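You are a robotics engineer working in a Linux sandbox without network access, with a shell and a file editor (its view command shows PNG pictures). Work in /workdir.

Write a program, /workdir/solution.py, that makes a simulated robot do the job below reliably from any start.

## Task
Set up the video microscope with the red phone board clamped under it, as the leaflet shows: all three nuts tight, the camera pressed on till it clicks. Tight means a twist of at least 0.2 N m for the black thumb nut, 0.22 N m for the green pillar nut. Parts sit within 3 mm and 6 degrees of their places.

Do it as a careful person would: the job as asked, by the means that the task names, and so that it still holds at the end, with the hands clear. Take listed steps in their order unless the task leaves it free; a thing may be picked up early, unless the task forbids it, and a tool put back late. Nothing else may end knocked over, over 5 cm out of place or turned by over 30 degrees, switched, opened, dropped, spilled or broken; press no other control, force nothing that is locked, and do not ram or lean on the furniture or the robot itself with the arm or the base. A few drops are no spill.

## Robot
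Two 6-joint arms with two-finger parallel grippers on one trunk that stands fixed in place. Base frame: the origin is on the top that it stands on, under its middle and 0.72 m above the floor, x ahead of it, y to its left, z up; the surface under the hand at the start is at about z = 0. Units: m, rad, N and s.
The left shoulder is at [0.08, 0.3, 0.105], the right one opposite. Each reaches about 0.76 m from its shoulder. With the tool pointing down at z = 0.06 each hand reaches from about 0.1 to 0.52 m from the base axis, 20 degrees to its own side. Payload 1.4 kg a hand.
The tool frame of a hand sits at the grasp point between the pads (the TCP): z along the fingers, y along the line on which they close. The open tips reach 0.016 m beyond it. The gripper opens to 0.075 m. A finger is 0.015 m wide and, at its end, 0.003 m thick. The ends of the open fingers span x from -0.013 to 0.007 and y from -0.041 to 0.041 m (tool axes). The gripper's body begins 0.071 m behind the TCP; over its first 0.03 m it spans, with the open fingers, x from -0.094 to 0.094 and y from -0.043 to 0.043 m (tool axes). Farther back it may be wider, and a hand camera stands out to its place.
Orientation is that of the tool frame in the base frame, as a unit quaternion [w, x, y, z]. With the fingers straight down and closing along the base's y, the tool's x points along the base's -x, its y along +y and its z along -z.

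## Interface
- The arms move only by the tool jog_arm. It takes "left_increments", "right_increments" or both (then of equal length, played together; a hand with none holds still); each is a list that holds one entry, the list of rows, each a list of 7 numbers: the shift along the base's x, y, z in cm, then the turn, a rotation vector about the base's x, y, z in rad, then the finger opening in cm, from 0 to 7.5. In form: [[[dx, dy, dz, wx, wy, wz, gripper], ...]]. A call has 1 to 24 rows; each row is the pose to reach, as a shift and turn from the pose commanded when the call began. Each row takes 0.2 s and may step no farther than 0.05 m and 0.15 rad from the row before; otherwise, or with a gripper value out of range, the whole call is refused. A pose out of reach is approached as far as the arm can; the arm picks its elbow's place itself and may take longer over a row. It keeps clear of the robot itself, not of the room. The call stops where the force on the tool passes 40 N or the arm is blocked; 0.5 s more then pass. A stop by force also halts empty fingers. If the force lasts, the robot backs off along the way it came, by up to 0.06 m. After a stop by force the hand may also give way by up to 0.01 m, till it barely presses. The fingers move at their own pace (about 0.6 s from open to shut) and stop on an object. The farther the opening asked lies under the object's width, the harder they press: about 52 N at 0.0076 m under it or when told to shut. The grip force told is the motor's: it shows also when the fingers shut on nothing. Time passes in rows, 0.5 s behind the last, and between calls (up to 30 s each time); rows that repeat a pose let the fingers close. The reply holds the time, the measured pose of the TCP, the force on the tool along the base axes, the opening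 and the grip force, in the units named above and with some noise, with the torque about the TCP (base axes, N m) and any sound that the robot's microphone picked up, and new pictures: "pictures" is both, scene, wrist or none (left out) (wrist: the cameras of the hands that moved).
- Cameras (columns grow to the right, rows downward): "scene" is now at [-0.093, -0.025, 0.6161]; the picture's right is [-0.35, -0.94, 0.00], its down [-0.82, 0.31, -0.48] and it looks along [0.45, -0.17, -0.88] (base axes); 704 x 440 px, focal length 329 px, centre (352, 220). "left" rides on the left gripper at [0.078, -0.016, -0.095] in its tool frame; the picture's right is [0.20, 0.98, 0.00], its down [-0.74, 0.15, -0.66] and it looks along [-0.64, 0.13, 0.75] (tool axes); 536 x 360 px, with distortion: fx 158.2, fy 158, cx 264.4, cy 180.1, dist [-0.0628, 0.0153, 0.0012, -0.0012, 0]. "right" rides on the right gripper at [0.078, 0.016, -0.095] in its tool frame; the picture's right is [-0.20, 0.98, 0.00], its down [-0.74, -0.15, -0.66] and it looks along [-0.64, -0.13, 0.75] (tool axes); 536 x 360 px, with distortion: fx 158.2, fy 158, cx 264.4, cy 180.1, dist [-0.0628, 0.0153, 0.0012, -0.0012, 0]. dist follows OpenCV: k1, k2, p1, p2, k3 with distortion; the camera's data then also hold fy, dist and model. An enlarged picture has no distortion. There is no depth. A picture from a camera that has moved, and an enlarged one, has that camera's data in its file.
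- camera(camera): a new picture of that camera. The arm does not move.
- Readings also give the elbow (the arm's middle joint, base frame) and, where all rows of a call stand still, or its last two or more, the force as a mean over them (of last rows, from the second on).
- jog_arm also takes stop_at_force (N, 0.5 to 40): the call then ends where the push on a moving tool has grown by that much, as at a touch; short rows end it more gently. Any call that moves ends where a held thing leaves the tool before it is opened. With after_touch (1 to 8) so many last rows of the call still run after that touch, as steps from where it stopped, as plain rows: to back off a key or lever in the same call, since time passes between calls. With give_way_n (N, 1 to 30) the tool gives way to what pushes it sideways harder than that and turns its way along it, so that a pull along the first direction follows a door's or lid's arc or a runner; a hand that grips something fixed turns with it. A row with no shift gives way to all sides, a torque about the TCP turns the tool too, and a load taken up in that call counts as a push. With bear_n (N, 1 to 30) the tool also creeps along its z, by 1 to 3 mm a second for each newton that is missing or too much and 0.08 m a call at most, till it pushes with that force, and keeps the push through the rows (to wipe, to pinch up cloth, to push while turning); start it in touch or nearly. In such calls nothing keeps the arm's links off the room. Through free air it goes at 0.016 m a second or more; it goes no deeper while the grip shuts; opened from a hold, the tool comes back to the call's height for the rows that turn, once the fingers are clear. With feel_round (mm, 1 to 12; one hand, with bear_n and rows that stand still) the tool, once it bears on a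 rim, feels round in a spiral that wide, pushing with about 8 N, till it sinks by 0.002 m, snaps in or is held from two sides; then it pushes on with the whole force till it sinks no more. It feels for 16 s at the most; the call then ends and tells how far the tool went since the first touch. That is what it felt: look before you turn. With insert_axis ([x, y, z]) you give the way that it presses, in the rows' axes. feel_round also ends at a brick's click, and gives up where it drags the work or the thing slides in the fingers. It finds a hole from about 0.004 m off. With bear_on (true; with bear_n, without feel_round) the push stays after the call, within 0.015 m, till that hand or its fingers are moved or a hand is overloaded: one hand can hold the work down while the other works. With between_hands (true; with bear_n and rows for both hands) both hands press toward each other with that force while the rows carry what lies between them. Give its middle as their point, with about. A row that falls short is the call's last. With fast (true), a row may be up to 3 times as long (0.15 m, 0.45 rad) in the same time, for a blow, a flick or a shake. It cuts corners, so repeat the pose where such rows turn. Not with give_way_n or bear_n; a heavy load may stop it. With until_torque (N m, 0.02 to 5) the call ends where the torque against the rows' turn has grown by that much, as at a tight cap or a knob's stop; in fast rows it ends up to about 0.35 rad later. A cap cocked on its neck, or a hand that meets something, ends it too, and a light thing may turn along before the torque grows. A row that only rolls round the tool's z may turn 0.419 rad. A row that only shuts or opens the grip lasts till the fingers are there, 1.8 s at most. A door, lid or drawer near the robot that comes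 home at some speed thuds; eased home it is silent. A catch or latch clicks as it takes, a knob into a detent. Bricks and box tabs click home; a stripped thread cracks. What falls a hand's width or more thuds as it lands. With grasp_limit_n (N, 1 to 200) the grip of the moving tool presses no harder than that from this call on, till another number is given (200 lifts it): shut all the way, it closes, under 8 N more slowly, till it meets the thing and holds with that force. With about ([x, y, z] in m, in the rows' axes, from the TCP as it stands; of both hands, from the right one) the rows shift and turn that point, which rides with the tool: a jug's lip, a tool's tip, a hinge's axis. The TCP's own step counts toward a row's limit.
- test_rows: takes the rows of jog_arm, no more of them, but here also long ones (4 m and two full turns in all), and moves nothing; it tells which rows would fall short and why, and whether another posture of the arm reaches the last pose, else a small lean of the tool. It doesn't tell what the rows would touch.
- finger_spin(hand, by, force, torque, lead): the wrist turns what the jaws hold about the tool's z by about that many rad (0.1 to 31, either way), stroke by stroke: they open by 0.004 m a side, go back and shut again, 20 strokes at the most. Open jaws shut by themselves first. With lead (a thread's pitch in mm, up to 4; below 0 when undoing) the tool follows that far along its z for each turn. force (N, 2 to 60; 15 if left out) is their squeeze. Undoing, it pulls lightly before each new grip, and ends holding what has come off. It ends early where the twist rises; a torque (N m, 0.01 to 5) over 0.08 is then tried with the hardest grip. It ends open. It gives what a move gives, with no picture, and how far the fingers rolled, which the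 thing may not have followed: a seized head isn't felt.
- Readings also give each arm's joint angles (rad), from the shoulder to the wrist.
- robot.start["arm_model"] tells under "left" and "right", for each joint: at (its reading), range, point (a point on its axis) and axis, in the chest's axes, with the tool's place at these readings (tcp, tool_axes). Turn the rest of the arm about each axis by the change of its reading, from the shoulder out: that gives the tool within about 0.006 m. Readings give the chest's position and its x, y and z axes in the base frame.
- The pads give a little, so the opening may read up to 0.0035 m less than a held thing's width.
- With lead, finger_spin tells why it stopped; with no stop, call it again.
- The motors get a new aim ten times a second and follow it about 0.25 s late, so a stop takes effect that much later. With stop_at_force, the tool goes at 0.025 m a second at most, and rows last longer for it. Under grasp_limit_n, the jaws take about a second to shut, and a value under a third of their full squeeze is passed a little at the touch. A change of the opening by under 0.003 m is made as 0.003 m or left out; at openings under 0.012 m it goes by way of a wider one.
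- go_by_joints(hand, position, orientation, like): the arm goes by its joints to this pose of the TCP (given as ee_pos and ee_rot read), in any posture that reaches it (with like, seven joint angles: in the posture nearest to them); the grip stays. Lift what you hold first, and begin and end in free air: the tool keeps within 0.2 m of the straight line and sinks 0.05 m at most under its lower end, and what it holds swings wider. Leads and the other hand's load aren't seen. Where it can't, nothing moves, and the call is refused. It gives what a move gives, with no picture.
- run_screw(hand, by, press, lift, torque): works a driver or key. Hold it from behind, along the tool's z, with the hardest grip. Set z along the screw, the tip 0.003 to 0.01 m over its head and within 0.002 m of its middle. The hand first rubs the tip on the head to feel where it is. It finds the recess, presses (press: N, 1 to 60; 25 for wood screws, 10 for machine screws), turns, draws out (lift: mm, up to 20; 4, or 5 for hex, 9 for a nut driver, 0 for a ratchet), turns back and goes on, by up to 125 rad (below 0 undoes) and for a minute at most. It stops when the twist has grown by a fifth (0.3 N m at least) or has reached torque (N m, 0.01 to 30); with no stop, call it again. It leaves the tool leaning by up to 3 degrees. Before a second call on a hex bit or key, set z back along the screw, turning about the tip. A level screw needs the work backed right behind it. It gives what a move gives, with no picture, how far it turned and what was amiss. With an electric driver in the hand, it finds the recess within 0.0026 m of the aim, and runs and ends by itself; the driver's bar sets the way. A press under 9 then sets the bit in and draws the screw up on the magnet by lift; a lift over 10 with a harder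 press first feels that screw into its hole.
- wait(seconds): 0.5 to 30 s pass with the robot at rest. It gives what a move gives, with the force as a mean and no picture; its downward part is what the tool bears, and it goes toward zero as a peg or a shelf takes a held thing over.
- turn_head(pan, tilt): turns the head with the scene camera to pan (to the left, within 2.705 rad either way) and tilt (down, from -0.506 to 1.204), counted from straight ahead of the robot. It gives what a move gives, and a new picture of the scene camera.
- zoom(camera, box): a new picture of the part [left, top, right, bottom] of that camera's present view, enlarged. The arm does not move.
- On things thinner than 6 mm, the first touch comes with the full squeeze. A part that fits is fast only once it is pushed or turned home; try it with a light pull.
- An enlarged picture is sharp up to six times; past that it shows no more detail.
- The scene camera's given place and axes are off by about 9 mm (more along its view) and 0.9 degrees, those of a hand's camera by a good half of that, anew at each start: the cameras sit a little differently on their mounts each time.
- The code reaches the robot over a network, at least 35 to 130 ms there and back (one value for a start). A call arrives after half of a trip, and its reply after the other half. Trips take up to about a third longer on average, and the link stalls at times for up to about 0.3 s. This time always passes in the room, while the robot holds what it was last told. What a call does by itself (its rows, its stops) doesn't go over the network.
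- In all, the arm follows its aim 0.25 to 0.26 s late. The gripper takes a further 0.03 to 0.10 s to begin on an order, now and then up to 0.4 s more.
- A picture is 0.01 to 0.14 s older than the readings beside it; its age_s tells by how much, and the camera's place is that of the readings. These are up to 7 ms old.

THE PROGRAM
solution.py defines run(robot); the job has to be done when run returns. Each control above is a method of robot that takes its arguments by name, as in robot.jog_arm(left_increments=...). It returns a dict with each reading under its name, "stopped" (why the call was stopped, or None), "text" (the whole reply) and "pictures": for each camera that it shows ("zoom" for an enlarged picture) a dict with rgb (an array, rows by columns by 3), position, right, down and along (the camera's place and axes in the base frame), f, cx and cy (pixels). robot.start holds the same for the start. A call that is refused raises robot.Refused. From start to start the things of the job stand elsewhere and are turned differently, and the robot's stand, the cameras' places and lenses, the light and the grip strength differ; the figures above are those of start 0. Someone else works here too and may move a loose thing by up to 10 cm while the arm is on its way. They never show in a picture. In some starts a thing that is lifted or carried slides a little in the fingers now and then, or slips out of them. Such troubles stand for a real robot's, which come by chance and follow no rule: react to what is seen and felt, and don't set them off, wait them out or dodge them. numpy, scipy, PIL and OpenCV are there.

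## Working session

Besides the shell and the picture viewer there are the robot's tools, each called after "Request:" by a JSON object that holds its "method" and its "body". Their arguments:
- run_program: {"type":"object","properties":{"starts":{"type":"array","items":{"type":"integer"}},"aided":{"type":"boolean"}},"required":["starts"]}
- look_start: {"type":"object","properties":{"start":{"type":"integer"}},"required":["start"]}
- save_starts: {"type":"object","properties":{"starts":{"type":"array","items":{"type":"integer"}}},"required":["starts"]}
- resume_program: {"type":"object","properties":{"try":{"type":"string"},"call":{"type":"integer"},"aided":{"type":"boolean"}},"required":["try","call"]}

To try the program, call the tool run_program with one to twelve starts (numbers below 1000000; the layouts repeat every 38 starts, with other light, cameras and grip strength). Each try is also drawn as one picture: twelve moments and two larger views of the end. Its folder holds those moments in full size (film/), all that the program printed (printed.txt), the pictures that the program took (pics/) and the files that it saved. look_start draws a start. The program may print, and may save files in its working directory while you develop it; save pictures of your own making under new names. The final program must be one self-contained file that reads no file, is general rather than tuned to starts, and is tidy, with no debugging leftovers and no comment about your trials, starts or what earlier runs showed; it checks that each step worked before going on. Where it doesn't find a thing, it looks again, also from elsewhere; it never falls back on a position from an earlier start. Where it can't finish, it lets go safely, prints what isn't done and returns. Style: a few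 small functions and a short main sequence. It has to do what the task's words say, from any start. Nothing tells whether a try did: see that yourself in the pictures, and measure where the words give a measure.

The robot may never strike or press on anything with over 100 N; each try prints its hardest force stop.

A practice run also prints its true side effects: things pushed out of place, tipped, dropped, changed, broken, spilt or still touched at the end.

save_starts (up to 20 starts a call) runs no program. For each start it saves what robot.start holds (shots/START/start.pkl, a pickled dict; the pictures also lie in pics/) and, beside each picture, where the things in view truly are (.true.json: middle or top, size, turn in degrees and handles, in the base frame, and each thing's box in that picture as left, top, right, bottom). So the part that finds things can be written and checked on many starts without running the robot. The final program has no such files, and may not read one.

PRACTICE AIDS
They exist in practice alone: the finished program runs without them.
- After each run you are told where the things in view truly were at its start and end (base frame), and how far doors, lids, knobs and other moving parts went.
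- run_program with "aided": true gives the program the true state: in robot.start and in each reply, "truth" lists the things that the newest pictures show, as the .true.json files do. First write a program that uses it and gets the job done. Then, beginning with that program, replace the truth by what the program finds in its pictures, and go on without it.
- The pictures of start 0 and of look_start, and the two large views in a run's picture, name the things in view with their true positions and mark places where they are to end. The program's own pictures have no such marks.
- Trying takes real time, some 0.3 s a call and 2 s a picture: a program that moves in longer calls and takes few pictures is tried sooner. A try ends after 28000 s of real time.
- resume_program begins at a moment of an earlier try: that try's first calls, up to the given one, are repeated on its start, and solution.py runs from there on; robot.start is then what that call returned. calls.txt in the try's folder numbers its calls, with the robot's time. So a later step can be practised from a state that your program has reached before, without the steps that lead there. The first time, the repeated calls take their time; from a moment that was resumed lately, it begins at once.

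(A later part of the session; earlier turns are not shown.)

```bash
cd /workdir; echo ------; cat dev/exp/stops.py; echo -----; cat runs/047_start19/dbg.txt | cut -c1-300
```

```text
------
def run(robot):
    robot=Spy(robot); D.pics=False; D.bench=bench=Bench(robot); l,r=bench.arms
    for a in bench.arms: rise(a)
    Q=np.array([0,0.1,1.0,1.0,0.3,0.5])
    def show(tag): L(tag,*[f'{a.hand[0]} {fmt(gap(fk(a.aim),fk(a.reading)))} {(1000*(a.reading-a.aim)).round()}' for a in bench.arms])
    for a in bench.arms: a.swing(Q); a.glide(a.aimed); show('glide')
    for k in range(3): r.take(robot.wait(seconds=8)); show('wait')
    for k in range(6):
        try: r.line(lifted(r.aimed,40*(-1)**k)@pose(R=rz(0.3*(-1)**k)),8.0,until_torque=0.02)
        except Stopped as s: L(s)
        show('stop')
    for a in bench.arms: a.swing(Q+0.1); a.swing(Q); a.glide(a.aimed); show('glide')
    for a in bench.arms:
        T=a.foot@fk(Q+0.05); x,y,z,w=Rotation.from_matrix(T[:3,:3]).as_quat()
        o=robot.go_by_joints(hand=a.hand,position=list(map(float,T[:3,3]/1000)),orientation=list(map(float,(w,x,y,z)))); a.take(o); a.aim=Q+0.05; show('gbj')
        a.swing(Q+0.1); a.swing(Q); a.glide(a.aimed); show('glide')
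-----
[0 0s] WALL 14:50:05
[1 2s] MOVED gold board clamp [435. 244.   4.] [0.0, 0.008]
[1 2s] MOVED black thumb nut [558. 300.   8.] [0.0, 0.015]
[6 15s] glide l (0.5 0.4 -0.1 | -0.1 0.1 -0.0) [ 3.  3. -3.  1.  4. -1.] r (0.2 -0.7 -0.9 | -0.1 0.5 -0.1) [-4.  5. -8. 12. -1. -2.]
[8 20s] glide l (0.5 0.5 -0.0 | -0.1 0.1 0.0) [ 3.  3. -4.  1.  4. -1.] r (0.0 0.6 -0.2 | 0.0 0.0 0.2) [ 0. -0.  1.  0. -3. -1.]
[9 29s] wait l (0.5 0.5 0.2 | -0.1 0.0 0.0) [ 3.  3. -5.  2.  4. -1.] r (-0.0 0.6 -0.4 | 0.0 0.1 0.2) [ 0. -1.  2. -0. -3. -1.]
[10 38s] wait l (0.5 0.6 0.4 | -0.1 -0.0 0.0) [ 3.  3. -5.  2.  3. -1.] r (0.0 0.6 -0.5 | 0.0 0.1 0.2) [ 0. -1.  2. -0. -3. -1.]
[11 46s] wait l (0.5 0.5 0.3 | -0.2 0.0 -0.0) [ 3.  3. -5.  2.  4. -1.] r (0.0 0.6 -0.6 | 0.0 0.1 0.2) [ 0. -0.  2. -0. -3. -1.]
[12 49s] stop l (0.5 0.5 0.4 | -0.2 -0.0 -0.0) [ 3.  3. -5.  2.  4. -1.] r (0.3 1.4 3.0 | -0.2 -0.2 0.3) [  4.  16. -38.  17.   1.  -4.]
[13 52s] stop l (0.5 0.5 0.4 | -0.2 -0.0 -0.0) [ 3.  3. -5.  2.  4. -1.] r (-0.2 0.1 -0.6 | 0.4 0.4 -0.1) [ -2.   7. -13.  14.  -3.   6.]
[14 53s] stop l (0.5 0.6 0.4 | -0.2 -0.0 0.0) [ 3.  3. -5.  2.  4. -1.] r (-0.8 0.2 0.8 | -0.3 -0.3 -0.1) [  3. -14.  24. -16.   6.  -2.]
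[15 56s] stop l (0.5 0.5 0.4 | -0.2 -0.0 -0.0) [ 3.  3. -5.  2.  4. -1.] r (-0.3 1.0 -1.5 | 0.3 0.1 -0.1) [ 2. -4. 10. -4.  0.  6.]
[16 59s] stop l (0.5 0.5 0.5 | -0.2 -0.0 -0.0) [ 3.  3. -5.  2.  4. -1.] r (0.5 1.8 0.2 | -0.2 -0.0 0.1) [ 7.  2. -3.  0.  6. -0.]
[17 62s] stop l (0.6 0.5 0.6 | -0.2 -0.0 -0.0) [ 3.  4. -6.  2.  4. -1.] r (0.2 -0.1 -1.9 | 0.0 0.3 -0.1) [-0.  1.  3.  1.  0.  1.]
[20 68s] glide l (0.2 0.4 -0.9 | -0.1 0.0 0.2) [-0. -2.  7. -5. -3. -3.] r (0.3 0.1 -1.4 | 0.2 0.2 -0.0) [-1.  1.  2.  1. -2.  3.]
[23 74s] glide l (0.2 0.4 -0.9 | -0.1 0.0 0.2) [-0. -2.  7. -5. -3. -3.] r (0.3 1.0 1.2 | 0.1 -0.2 -0.0) [ 3.  2. -7.  2.  2.  3.]
[24 75s] gbj l (0.2 -0.6 1.9 | -0.1 -0.5 0.3) [ -2.  -7.   8. -12.  -4.  -7.] r (0.4 1.1 1.2 | 0.1 -0.2 -0.0) [ 3.  3. -7.  2.  2.  3.]
[27 81s] glide l (-0.7 0.1 0.9 | -0.0 0.0 0.1) [-0.  0. -5.  5. -1. -1.] r (0.2 1.0 1.3 | 0.1 -0.2 -0.0) [ 3.  2. -8.  3.  2.  3.]
[28 81s] gbj l (-0.7 0.2 0.9 | -0.0 0.0 0.1) [ 0.  0. -5.  5. -1. -1.] r (0.6 -0.0 3.2 | 0.1 -0.8 0.0) [ -1.  -5.   1. -10.  -1.   0.]
[31 87s] glide l (-0.7 0.1 0.8 | -0.0 0.0 0.1) [-0.  1. -5.  5. -1. -1.] r (-0.3 0.1 0.9 | 0.0 -0.1 -0.0) [ 0.  1. -5.  4.  0.  1.]
```

```bash
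cd /workdir; wc -l dev/src/*; cat dev/src/50_arm*
```

```text
   107 dev/src/00_base.py
   128 dev/src/10_solid.py
   116 dev/src/15_models.py
   172 dev/src/20_vision.py
   139 dev/src/25_search.py
    63 dev/src/30_kin.py
    87 dev/src/40_belief.py
   277 dev/src/50_arm.py
   264 dev/src/60_bench.py
   347 dev/src/70_plan.py
   186 dev/src/80_survey.py
   364 dev/src/85_skills.py
   116 dev/src/90_main.py
  2366 total
# ---------------------------------------------------------------- arms and cameras

# How far the joints may be from their readings: for good, in one posture, and after one move.
JOINT_ERROR = np.array([[15, 15, 18, 35, 35, 50], [4, 4, 5, 7, 7, 7], [1.8, 0.6, 0.6, 1, 1.5, 2]]) / 1000
SWAY = np.diag((3 * JOINT_ERROR[1]) ** 2)                              # and now and then, as after a touch
PARKED = np.array([0.0, -0.7, 1.55, 0.6, 0.0, 0.0])
STIFFNESS = np.array([80, 80, 80, 10, 10, 10]) * 1000.0                # of the joints, in N mm per rad
SHAKE = 0.011, -0.009, 0.007, -0.005, 0.0035, -0.002, 0, 0
MOST_SAG, WIDE_OPEN, FULL_SQUEEZE = 12.0, 75.0, 200


class Stopped(Trouble):
    """A move ended before its last row."""


class Arm:
    """One arm. Its poses and joint angles are true ones, as far as they are known, not those that it reads."""

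    def __init__(self, robot, belief, hand):
        self.robot, self.belief, self.hand = robot, belief, hand
        self.errors, self.slot = np.zeros(18), belief.claim(self, np.diag(JOINT_ERROR.ravel() ** 2))
        self.foot = pose((60, 300 * SIDE[hand], 0))
        self.mount = Frame(belief, None, self.foot, spread(3.5, (0.012, 0.012, 0)))
        self.other, self.held, self.held_width, self.clicked = None, None, 0.0, False
        self.read(robot.start)
        self.aim, self.sag, self.opening = self.reading, np.zeros(6), WIDE_OPEN
        self.camera = Camera(robot, belief, hand, self, spread(4.5, 0.006))

    def read(self, reply):
        j, mirror = reply[self.hand + '_joint angles'], -SIDE[self.hand]
        q = np.array([mirror * j[0], j[1], j[3], j[4], mirror * (j[5] - PI / 2), mirror * j[6]])
        J, miss = jacobian(q)[:3], 1000 * np.array(reply[self.hand + '_ee_pos']) - (self.foot @ fk(q))[:3, 3]
        self.reading = q + J.T @ np.linalg.solve(J @ J.T + np.eye(3) * 200 ** 2, miss)
        self.width = 1000 * reply[self.hand + '_width']
        self.clicked |= any(line.startswith('heard') and ('snap' in line or 'click' in line) for line in reply.get('text', '').split('\n'))

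    def tool(self, q):
        return self.mount.T @ fk(q)

    def joints(self, T):
        return ik(inv(self.mount.T) @ T)

    @property
    def offset(self):
        return self.errors.reshape(3, 6).sum(0)

    @property
    def q(self):
        return self.reading + self.offset

    @property
    def T(self):
        return self.tool(self.q)

    @property
    def target(self):
        """Where the joints would come to rest if nothing held them back."""
        return self.aim + self.offset - self.sag

    @property
    def aimed(self):
        return self.tool(self.target)

    def nudge(self, change):
        self.errors = self.errors + change

    def slope(self):
        H = lever(self.T[:3, 3] - self.mount.T[:3, 3]) @ self.mount.slope()
        H[:, self.slot] = np.tile(jacobian(self.q), 3)
        return H

    def loosen(self, cov):
        self.belief.fade(slice(self.slot.start + 6, self.slot.start + 12), 1.0, cov)

    def leeway(self, q):
        """How far the joints are from their ends."""
        return min((q - self.offset - Q_LOW).min(), (Q_HIGH - q + self.offset).min())

    def nimble(self, q):
        """Whether the arm is well away from its ends, from full stretch, and from having its hand over its own foot."""
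        return self.leeway(q) > 0.015 and q[2] > 0.44 and links(q)[3] @ rz(q[0])[:, 0] > 45

    def solve(self, T, margin=0.02):
        q = self.joints(T)
        return q if q is not None and self.leeway(q) > margin and q[2] > 0.45 else None

    def eased(self, T, point):
        """The pose T, leant a little about that point if the wrist does not bend far enough for it."""
        q = self.joints(T)
        excess = 0 if q is None else q[3] - self.offset[3] - Q_HIGH[3] + 0.03
        for lean in np.arange(0.02, 0.17, 0.02) if 0 < excess < 0.3 else ():
            leant = pose(point, rot(-lean * rz(q[0])[:, 1])) @ pose(-point) @ T
            if self.solve(leant, 0.03) is not None:
                return leant
        return T

    def take(self, reply):
        """Takes in the readings after a move; the arm that holds still creeps, too."""
        for arm in (self, self.other):
            before = arm.reading
            arm.read(reply)
            move = gap(fk(before), fk(arm.reading))
            kept = np.repeat([1, math.exp(-(norm(move[:3]) / 250) ** 2 - (norm(move[3:]) / 0.7) ** 2), 0], 6)
            arm.errors *= kept
            arm.belief.fade(arm.slot, kept, np.diag(JOINT_ERROR.ravel() ** 2 * (1 - kept ** 2)))

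    def send(self, path, **options):
        """Runs through these joint angles, one row each."""
        while path:
            aims, begin = [q - self.offset + self.sag for q in path[:24]], fk(self.aim)
            lead = joint_steps(self.aim, aims[0], 46.0, 0.142)[1:-1]
            aims, path = (lead + aims)[:24], path[24 - len(lead):]
            rows = [[*map(float, gap(begin, fk(q)) * (0.1, 0.1, 0.1, 1, 1, 1)), self.opening / 10] for q in aims]
            try:
                reply = self.robot.jog_arm(**{self.hand + '_increments': [rows]}, **options)
            except self.robot.Refused as refusal:
                raise Trouble(f'a move was refused: {refusal}') from refusal
            self.take(reply)
            self.aim = aims[-1]
            stop = reply['stopped'] or 'out of reach' in reply['text'] and 'a pose was out of reach'
            if stop:
                self.aim = self.reading
                self.take(self.robot.wait(seconds=1.0))
            if self.held and not self.opening and self.width < self.held_width - 5:
                lost, self.held = self.held, None
                lost.lose()
                raise Trouble(f'the {lost.name} slipped out of the fingers')
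            if stop or 'leant on' in reply['text']:
                raise Stopped(stop or 'the arm touched something')

    def along(self, T, step=25.0, turn=0.1, start=None):
        """Joint angles on the straight line to T."""
        start = self.aimed if start is None else start
        way = gap(start, T)
        count = int(max(norm(way[:3]) / step, norm(way[3:]) / turn)) + 1
        path = [self.solve(moved(start, way * (k + 1) / count), -0.01) for k in range(count)]
        if any(q is None for q in path):
            raise Trouble('a pose is out of reach')
        return path

    def line(self, T, step=25.0, **options):
        self.send(self.along(T, step), **options)

    def swing(self, *stops):
        """Goes straight in joint angles from each stop to the next, slowing down at each."""
        self.sag = np.zeros(6)
        path = [self.target]
        for stop in stops:
            steps = joint_steps(path[-1], stop, 32.0, 0.13)
            path += [(3 * steps[0] + steps[1]) / 4, *steps[1:-1], (steps[-2] + 3 * stop) / 4, stop]
        self.send(path[1:])

    def glide(self, T):
        """Goes to T and ends with a dying shake, which keeps friction from leaving an error and moves the tool as little as can be."""
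        path = self.along(T, 12.0)
        J = jacobian(path[-1])[:3] * np.array([[1], [1], [2]])
        signs = min(product((1, -1), (1.3,), (1.3, -1.3), *[(1, -1)] * 3), key=lambda s: norm(J @ s))
        self.send(path + [path[-1] + size * np.array(signs) for size in SHAKE])

    def settle(self, T, within):
        """Goes to T through free air, and allows from then on for the sag that shows there. Gives how far off it ends."""
        for _ in range(3):
            self.glide(T)
            miss = gap(self.T, T)
            if max(norm(miss[:3] / within), norm(miss[3:]) / (0.01 * np.max(within))) < 1:
                break
            self.sag = self.sag + 0.85 * joint_moves(self.q, miss, 35.0)
            self.sag *= MOST_SAG / max(norm(jacobian(self.q) @ self.sag * LEVERAGE), MOST_SAG)
        return norm(miss[:3])

    def pushing(self, T, point, force):
        """The joint angles to aim at, for the tool to stand at T and push that point straight down with that force."""
        q = self.along(T, start=T)[0]
        return q - force * (lever(point - T[:3, 3]) @ jacobian(q))[2] / STIFFNESS

    def relax(self):
        """Stops pushing."""
        self.line(self.T, 6.0)

    def grip(self, opening, squeeze=FULL_SQUEEZE):
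        self.opening, self.sag = opening, np.zeros(6)
        with suppress(Stopped):
            self.send([self.target] * (3 if squeeze == FULL_SQUEEZE else 8), grasp_limit_n=squeeze)

    def bodies(self, q):
        """The arm at those joint angles, as shapes with their poses; the fingers come first, the foot last."""
        shoulder, elbow, _, root, T = links(q)
        frames = [T, T] + [pose(point, rz(q[0]) @ ry(q[1:k].sum())) for point, k in ((root, 4), (elbow, 3), (shoulder, 2))]
        shapes = fingers(round(self.width), 1.5), PALM, WRIST_MOTOR, FORE_LINK, UPPER_LINK
        return [*zip(shapes, self.mount.T @ frames), (FOOT, self.foot)]

    def spine(self, q):
        """Points along the upper arm, the forearm and the hand at those joint angles."""
        shoulder, elbow, wrist, root, T = links(q)
        return apply(self.foot, np.r_[np.linspace(shoulder, elbow, 5)[:-1], np.linspace(elbow, wrist, 4), np.linspace(root, T[:3, 3], 4)])

    def balls(self, q, opening):
        """Balls that fill the arm at those joint angles, eight for its forearm and wrist first."""
        _, elbow, wrist, root, T = links(q)
        hand, motor = hand_balls(round(opening), -16 * SIDE[self.hand]), pose(root, rz(q[0]) @ ry(q[1:4].sum()))
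        centres = np.r_[np.linspace(elbow, wrist, 6), apply(motor, [(-69, 0, -2), (-64, 0, -20)]), apply(T, hand[:, :3])]
        return np.c_[apply(self.mount.T, centres), np.r_[np.linspace(55, 42, 6), 34, 34, hand[:, 3]]]


class Camera(Frame):
    def __init__(self, robot, belief, name, parent, cov):
        self.robot, self.name, self.lens = robot, name, robot.start['pictures'][name]
        super().__init__(belief, parent, inv(parent.T) @ told_pose(self.lens), cov)
        self.size = np.array(self.lens['rgb'].shape[1::-1])

    def pixels(self, points):
        """Where the points lie in its whole picture."""
        v = apply(inv(self.T), points)
        v = np.clip(v[:, :2] / np.maximum(v[:, 2:], 1.0), -2, 2)
        k1, k2 = self.lens['dist'][:2] if 'dist' in self.lens else (0, 0)
        r2 = dots(v, v)[:, None]
        return v * (1 + k1 * r2 + k2 * r2 ** 2) * self.lens['f'] + (self.lens['cx'], self.lens['cy'])

    def recall(self, view):
        view.T = self.T

    def face(self, points):
        """Whether any of the points lie in its picture."""
        return (np.abs(self.pixels(points) / self.size - 0.5) < 0.47).all(1).any()

    def enlarge(self, corner, size):
        box = [int(round(v)) for v in (*corner, *(corner + size))]
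        return self.robot.zoom(camera=self.name, box=box)['pictures']['zoom']

    def zoom(self, points, margin=8.0):
        """An enlarged picture of the points."""
        pixels = np.clip(self.pixels(points), 0, self.size)
        lo, hi = pixels.min(0), pixels.max(0)
        margin *= self.lens['f'] / norm(np.mean(points, 0) - self.T[:3, 3])
        size = self.size * np.clip(((hi - lo + 2 * margin) / self.size).max(), 1 / 6, 0.8)
        return View(self.enlarge(np.clip((lo + hi - size) / 2, 0, self.size - size), size), self.T)


class Head(Camera):
    """The scene camera; it rides on the pose that the robot tells for it."""

    def __init__(self, robot, belief):
        self.told = told_pose(robot.start['pictures']['scene'])
        super().__init__(robot, belief, 'scene', Frame(belief, None, self.told, spread(0, 0)), spread(8.0, 0.012))

    def turn(self, pan, tilt=1.0):
        picture = self.robot.turn_head(pan=pan, tilt=tilt)['pictures']['scene']
        self.parent.local = self.told = told_pose(picture)
        self.loosen(spread(0.2, 0.0005))
        return picture

    def mosaic(self, pan, points, times=3):
        """The whole view at that pan, pieced together from enlarged pictures where the points lie."""
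        whole = self.turn(pan)
        rgb = cv2.resize(np.ascontiguousarray(whole['rgb']), None, fx=times, fy=times)
        whole = dict(whole, rgb=rgb, **{key: whole[key] * times for key in ('f', 'cx', 'cy')})
        pixels, tile = self.pixels(points), self.size / times
        for cell in np.unique(pixels[((pixels > 0) & (pixels < self.size)).all(1)] // tile, axis=0):
            part = self.enlarge(np.clip(cell * tile - 2, 0, self.size - tile - 4), tile + 4)
            k, (x, y), (width, height) = whole['f'] / part['f'], (cell * self.size).astype(int), self.size
            M = np.c_[np.eye(2) * k, [whole[c] - 0.5 - k * (part[c] - 0.5) - at for c, at in (('cx', x), ('cy', y))]]
            piece, plain = cv2.warpAffine(part['rgb'], M, (width, height), borderMode=cv2.BORDER_REPLICATE), rgb[y:y + height, x:x + width]
            plain[:] = np.minimum(piece * (plain.mean((0, 1)) / piece.mean((0, 1))), 255)
        return View(whole, self.T)

    def recall(self, view):
        """Takes the head to stand as it did for that view."""
        self.parent.local = view.told
        view.T = self.T

    def face(self, points):
        """Turns to the points, unless they are well in view."""
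        self.parent.local, point = self.told, points.mean(0)
        if np.abs(self.pixels(point[None])[0] / self.size - 0.5).max() > 0.33:
            way = point - self.T[:3, 3]
            self.turn(math.atan2(way[1], way[0]), float(np.clip(math.atan2(-way[2], norm(way[:2])), 0.6, 1.15)))
        return True
```

```bash
cd /workdir; cat dev/src/00_base* dev/src/15_models* dev/src/40_belief*
```

```text
"""Sets up the video microscope as its leaflet shows.

Every part has a small solid model. Its place is found by fitting that model's edges to enlarged pictures, both
where it lies and in the fingers, and it is then steered onto its seat relative to the stand seen in the same view.
Lengths are in mm, angles in rad; poses are 4 x 4 matrices in the base frame.
"""
import math
from contextlib import contextmanager, suppress
from dataclasses import dataclass, replace
from functools import lru_cache
from itertools import islice, product

import cv2
import numpy as np
from scipy import ndimage
from scipy.sparse.csgraph import dijkstra
from scipy.spatial.distance import cdist
from scipy.spatial.transform import Rotation

PI = math.pi
UP = np.array([0.0, 0.0, 1.0])


class Trouble(Exception):
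    """A step did not work out."""


class Hopeless(Exception):
    """The job cannot go on."""


# ---------------------------------------------------------------- poses

def rx(a):
    c, s = math.cos(a), math.sin(a)
    return np.array([[1, 0, 0], [0, c, -s], [0, s, c]])


def ry(a):
    c, s = math.cos(a), math.sin(a)
    return np.array([[c, 0, s], [0, 1, 0], [-s, 0, c]])


def rz(a):
    c, s = math.cos(a), math.sin(a)
    return np.array([[c, -s, 0], [s, c, 0], [0, 0, 1]])


def rot(vector):
    return cv2.Rodrigues(np.array(vector, float))[0]


def rotvec(R):
    return Rotation.from_matrix(R).as_rotvec()


def pose(p=(0, 0, 0), R=None):
    T = np.eye(4)
    T[:3, 3] = p
    if R is not None:
        T[:3, :3] = R
    return T


def inv(T):
    return pose(-T[:3, :3].T @ T[:3, 3], T[:3, :3].T)


def apply(T, points):
    return np.asarray(points) @ T[:3, :3].T + T[:3, 3]


def moved(T, d):
    """T shifted by d[:3] and turned about its own origin by d[3:], both in the axes that T is given in."""
    return pose(T[:3, 3] + d[:3], rot(d[3:]) @ T[:3, :3])


def gap(A, B):
    """The move that takes A to B."""
    return np.r_[B[:3, 3] - A[:3, 3], rotvec(B[:3, :3] @ A[:3, :3].T)]


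def lifted(T, height):
    return pose(T[:3, 3] + UP * height, T[:3, :3])


def yaw_of(T):
    return math.atan2(T[1, 0] - T[0, 1], T[0, 0] + T[1, 1])


def levelled(T, like):
    """The pose like, shifted and turned on the level to where T is."""
    return pose((*T[:2, 3], like[2, 3]), rz(yaw_of(T @ inv(like))) @ like[:3, :3])


def norm(v):
    return float(np.linalg.norm(v))


def unit(v):
    return v / np.maximum(np.linalg.norm(v, axis=-1, keepdims=True), 1e-9)


def dots(a, b):
    return np.einsum('...i,...i->...', a, b)


# ---------------------------------------------------------------- the kit

WHITE, BLACK, STEEL, GREY = (228, 230, 230), (62, 62, 68), (185, 188, 194), (118, 125, 145)
TEAL, RED, GOLD, ORANGE = (60, 160, 175), (160, 65, 65), (215, 185, 90), (210, 110, 55)
GREEN, BLUE, YELLOW, BRIGHT = (40, 140, 72), (30, 72, 158), (235, 215, 95), (250, 255, 255)
PILLAR_X, PILLAR_TOP, STUD_Y, STUD_TOP = 83.0, 199.0, 66.0, 46.5


def corner_guides(inner, outer, start, z0, z1, colour):
    """The four L-shaped guides round a seat."""
    legs = (inner[0], outer[0], start[1], outer[1]), (start[0], outer[0], inner[1], outer[1])
    return [Solid(rect(sx * x0, sx * x1, sy * y0, sy * y1), z0, z1, colour, fillet=0.3)
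            for sx in (1, -1) for sy in (1, -1) for x0, x1, y0, y1 in legs]


def pin(radius, x, y, z0, z1):
    return Solid(disc(radius, x, y), z0, z1, STEEL, edges=False)


def sleeve(height, colour):
    return Solid(square(30, 2), 0, height, colour, holes=[(square(20.5), 0)], fillet=0.1)


def nut(radius, hub, bore, colour):
    return Shape([Solid(disc(radius), 5, 15, colour, holes=[(disc(bore), 0)], fillet=0.6), Solid(disc(hub), 0, 5, colour, fillet=0.4)])


def stand_shape():
    """Its origin is on the table under the middle of the board's seat, and x points at the pillar."""
    solids = [Solid(rect(-55, 105, -100, 100, 10), 0, 16, WHITE, fillet=1.5),
              *corner_guides((29.2, 52.7), (31.5, 55.5), (16.5, 40.5), 16, 20.6, BLACK),
              Solid(square(20, 0, PILLAR_X), 16, 172, (235, 238, 242), metal=True),
              Solid(square(20, 0, PILLAR_X), 172, 177, (200, 203, 210), top=square(14, 0, PILLAR_X), edges=False),
              pin(4, PILLAR_X, 0, 177, PILLAR_TOP)]
    for side in (1, -1):
        solids += [Solid(rect(-10, 10, 57.1 * side, 90 * side), 16, 22.6, BLACK, fillet=0.3),
                   pin(3, 0, STUD_Y * side, 22.6, STUD_TOP), pin(2.5, 0, 83 * side, 22.6, 30)]
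    return Shape(solids)


STAND = stand_shape()
CRADLE = Shape([Solid(rect(-28, 28, -52, 52, 3), 0, 5, TEAL, fillet=0.3),
                *corner_guides((20.25, 46.2), (23.4, 49.4), (13.3, 39.2), 5, 7, TEAL)])
BOARD = Shape([Solid(rect(-19.9, 19.9, -46, 46, 1.5), 0, 1.7, RED, fillet=0.2), Solid(rect(-14.3, 15.1, 11.7, 35.5), 1.7, 2.6, STEEL),
               Solid(rect(2.5, 15.2, -12.3, 6.6), 1.7, 2.6, STEEL), Solid(rect(-12.8, 1.4, -30.4, -15.9), 1.7, 2.2, BLACK)])
CLAMP = Shape([Solid(rect(-10, 10, -25, 24), 0, 8, GOLD, holes=[(disc(3.6), 0), (disc(3, 0, 17), 0)], fillet=0.3)])
THUMB_NUT, PILLAR_NUT = nut(13.1, 6, 3.3, BLACK), nut(17.1, 7.7, 4.3, GREEN)
LONG_SPACER, SHORT_SPACER = Shape([sleeve(55, BLACK)]), Shape([sleeve(20, ORANGE)])
WASHER = Shape([Solid(disc(16), 0, 5, (195, 198, 208), holes=[(disc(4.6), 0)], fillet=0.3)])
LAMP = Shape([sleeve(22, WHITE), Solid(rect(-56, -15, -8, 8), 0, 12, WHITE, fillet=0.8),
              Solid(disc(29, -PILLAR_X), 0, 16, WHITE, holes=[(disc(18.9, -PILLAR_X), 0)], fillet=0.5),
              Solid(disc(26.9, -PILLAR_X), 16, 16.2, YELLOW, holes=[(disc(20.9, -PILLAR_X), 16)])])
FOCUS_ARM = Shape([sleeve(40, GREY), Solid(rect(-42, -15, -13, 13), 0, 40, GREY, fillet=1.5),
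                   Solid(rect(-60, -42, -9, 9), 0, 18, GREY, fillet=0.5),
                   Solid(disc(26, -PILLAR_X), 0, 18, GREY, holes=[(disc(18.4, -PILLAR_X), 0)], fillet=0.1),
                   Solid(disc(12), -25, 25, BLACK, at=pose((-29, 0, 22), rx(PI / 2)))])
BRACKET = Shape([sleeve(24, BLACK), Solid(rect(-8, 8, -26, -15), 0, 24, BLACK, fillet=0.5),
                 Solid(rect(-10.4, 10.4, -143, -26), 0, 24, BLACK, holes=[(rect(-7.6, 7.6, -140, -28.6), 5)], fillet=0.3)])
LENS = Shape([Solid(disc(18), 0, 35, BLACK), Solid(disc(22), 35, 66.8, BLACK), Solid(disc(22), 66.8, 69.4, BRIGHT),
              Solid(disc(22), 69.4, 75.5, BLACK, fillet=0.3), Solid(disc(12.4), 75.5, 84, BLACK),
              Solid(disc(12.4), 84, 86, STEEL, top=disc(9.7)), Solid(disc(9), 86, 86.1, (45, 55, 125))])
CAMERA = Shape([Solid(disc(22), 0, 26.1, BLUE), Solid(disc(22), 26.1, 27.6, BRIGHT), Solid(disc(22), 27.6, 36, BLUE),
                Solid(disc(22), 36, 40, BLUE, top=disc(19)), Solid(disc(12), 40, 40.1, (80, 80, 88))])
MONITOR = Shape([Solid(rect(-7, 7, -55, 55), 0, 78, WHITE, fillet=2, metal=True),
                 Solid(rect(23.9, 73.7, -48.8, 48.8), 7, 7.2, (55, 65, 62), at=pose(R=ry(-PI / 2)))])
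BLOCK = Shape([Solid(rect(-13, 13, -42, 42, 3), 0, 8, BLACK, fillet=0.5)])
HOLDER = Shape([Solid(rect(-18, 18, -40, 40, 2), 0, 4, BLACK, fillet=0.4),
                *[Solid(rect(7.7 * side, 11 * side, -35, 35), 4, 17, BLACK, fillet=0.4) for side in (1, -1)]])


# ---------------------------------------------------------------- the robot's own shape

FINGER = np.array([[-62, -95, 3.5, 30], [-45, -59.5, 3, 21.9], [-10.9, -27.8, 0.4, 7.8], [16, -5.3, 0, 3.2]])
FINGER_EDGE, TIP = 7.0, 16.0        # FINGER's rows: z, least x, inner and outer face; its other edge is straight


@lru_cache(maxsize=64)
def fingers(opening, grown=0.0):
    """The two fingers in the tool frame."""
    solids = []
    for side in (1, -1):
        levels = [rect(x - grown, FINGER_EDGE + grown, side * (opening / 2 + inner), side * (opening / 2 + outer + grown))
                  for _, x, inner, outer in FINGER]
        solids += [Solid(levels[k], FINGER[k, 0], FINGER[k + 1, 0] + grown * (k == 2), (50, 50, 54), top=levels[k + 1],
                         fillet=0.8, edges=k > 0 and not grown) for k in range(3)]
    return Shape(solids)


def bar(radius, z0, z1, x=0.0, y=0.0, at=None):
    return Solid(square(2 * radius, radius / 2) + (x, y), z0, z1, BLACK, at=at, edges=False)


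PALM = Shape([Solid(rect(-99, 9, -48, 48), -112, -60, BLACK, edges=False), bar(33, -170, -112, -44), bar(44, -255, -165, -44),
              Solid(rect(9, 100, -28, 28), -122, -97, BLACK, edges=False)])
UPPER_LINK, FORE_LINK = Shape([bar(36, -32, 190), bar(50, 190, 305)]), Shape([bar(36, -25, 285, -55)])
WRIST_MOTOR = Shape([Solid(rect(-96, -30, -33, 33), -48, 33, BLACK, edges=False)])
FOOT = Shape([bar(40, 0, 135), Solid(rect(-37, 37, -101, 101), 0, 8, BLACK, edges=False)])
FOOT_ZONE, COLUMN_ZONE = Zone((0, -68, 42), (0, 68, 42), 42), Zone((0, 0, 60), (0, 0, 100), 58)    # the robot keeps out of these
MAST = Shape([bar(54, 0, 15), bar(38, 15, 70), bar(24, 50, 560, at=pose(R=ry(-0.31)))]), pose((14, 0, 0))


@lru_cache(maxsize=64)
def hand_balls(opening, camera_y):
    """Balls (x, y, z, radius) that fill the gripper and its camera, in the tool frame."""
    balls = []
    for z in (14.4, 9, 2, -6, -15, -25, -37, -50):
        x, inner, outer = (np.interp(z, FINGER[:, 0], FINGER[:, k]) for k in (1, 2, 3))
        r = (outer - inner) / 2
        balls += [(u, side * (opening / 2 + inner + r), z, r) for side in (1, -1)
                  for u in np.linspace(x + r, FINGER_EDGE - r, 3 if z > 0 else 5)]
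    balls += [(x, y, -77, 15) for x in np.linspace(-82, -8, 5) for y in (-30, -10, 10, 30)]
    balls += [(x, side * (opening / 2 + 16), -64, 12) for x in (-83, -44, -5) for side in (1, -1)]
    balls += [(-44, 0, -112, 32), (-44, 0, -145, 32), (-82, 0, -102, 14), (-44, 0, -180, 44)]
    return np.array(balls + [(79, camera_y, -97, 13), (92, camera_y, -117, 13), (58, camera_y / 2, -110, 14), (26, 0, -110, 14)])


# ---------------------------------------------------------------- what is known, and how well

def lever(r):
    """Turns a rigid move about one point into the same move about a point r farther on."""
    return np.block([[np.eye(3), np.cross(r, np.eye(3))], [np.zeros((3, 3)), np.eye(3)]])


def both(R):
    return np.kron(np.eye(2), R)


def spread(shift, turn):
    """The covariance of a move with those errors, each one number or three."""
    return np.diag(np.r_[np.broadcast_to(shift, 3), np.broadcast_to(turn, 3)] ** 2)


class Belief:
    """A Kalman filter over the errors of the joint readings, of the cameras' mounts and of all things' poses."""
    SIZE = 6 * 32

    def __init__(self):
        self.P, self.owners, self.used = np.zeros((self.SIZE, self.SIZE)), [], 0

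    def claim(self, owner, cov):
        slot = slice(self.used, self.used + len(cov))
        self.P[slot, slot], self.used = cov, slot.stop
        self.owners.append(owner)
        return slot

    def observe(self, H, info, pull):
        """Takes in a measurement of H x, given as its information and that times its deviation."""
        gain = self.P @ H.T @ np.linalg.inv(np.eye(len(H)) + info @ H @ self.P @ H.T)
        change = gain @ pull
        self.P = self.P - gain @ info @ H @ self.P
        self.P = (self.P + self.P.T) / 2
        for owner in self.owners:
            owner.nudge(change[owner.slot])

    def fade(self, slot, kept, cov):
        """Keeps only that share of what is known in the slot, and adds new doubt."""
        self.P[slot] *= np.reshape(kept, (-1, 1))
        self.P[:, slot] *= kept
        self.P[slot, slot] += cov


class Frame:
    """An uncertain pose that rides on a parent frame (None: the base)."""

    def __init__(self, belief, parent, local, cov):
        self.belief, self.parent, self.local, self.slot = belief, parent, local, belief.claim(self, cov)

    @property
    def T(self):
        return self.local if self.parent is None else self.parent.T @ self.local

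    def nudge(self, change):
        self.local = moved(self.local, change)

    def slope(self, other=None):
        """How its pose moves with each of the filter's unknowns, in the base frame or as seen from another."""
        H = np.zeros((6, Belief.SIZE))
        H[:, self.slot] = np.eye(6) if self.parent is None else both(self.parent.T[:3, :3])
        for frame, sign in ((self.parent, 1), (other, -1)):
            if frame is not None:
                H += sign * lever(self.T[:3, 3] - frame.T[:3, 3]) @ frame.slope()
        return H

    def doubt(self, other=None):
        H = self.slope(other)
        return H @ self.belief.P @ H.T

    def loosen(self, cov):
        self.belief.fade(self.slot, 1.0, cov)

    def put(self, parent, T, cov):
        """Forgets where it was."""
        self.parent, self.local = parent, T if parent is None else inv(parent.T) @ T
        self.belief.fade(self.slot, 0.0, cov)

    def attach(self, parent):
        """From now on it rides on that frame."""
        back, A = np.eye(4) if parent is None else inv(parent.T), np.eye(Belief.SIZE)
        A[self.slot] = both(back[:3, :3]) @ self.slope(parent)
        self.belief.P = A @ self.belief.P @ A.T
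        self.parent, self.local = parent, back @ self.T
```

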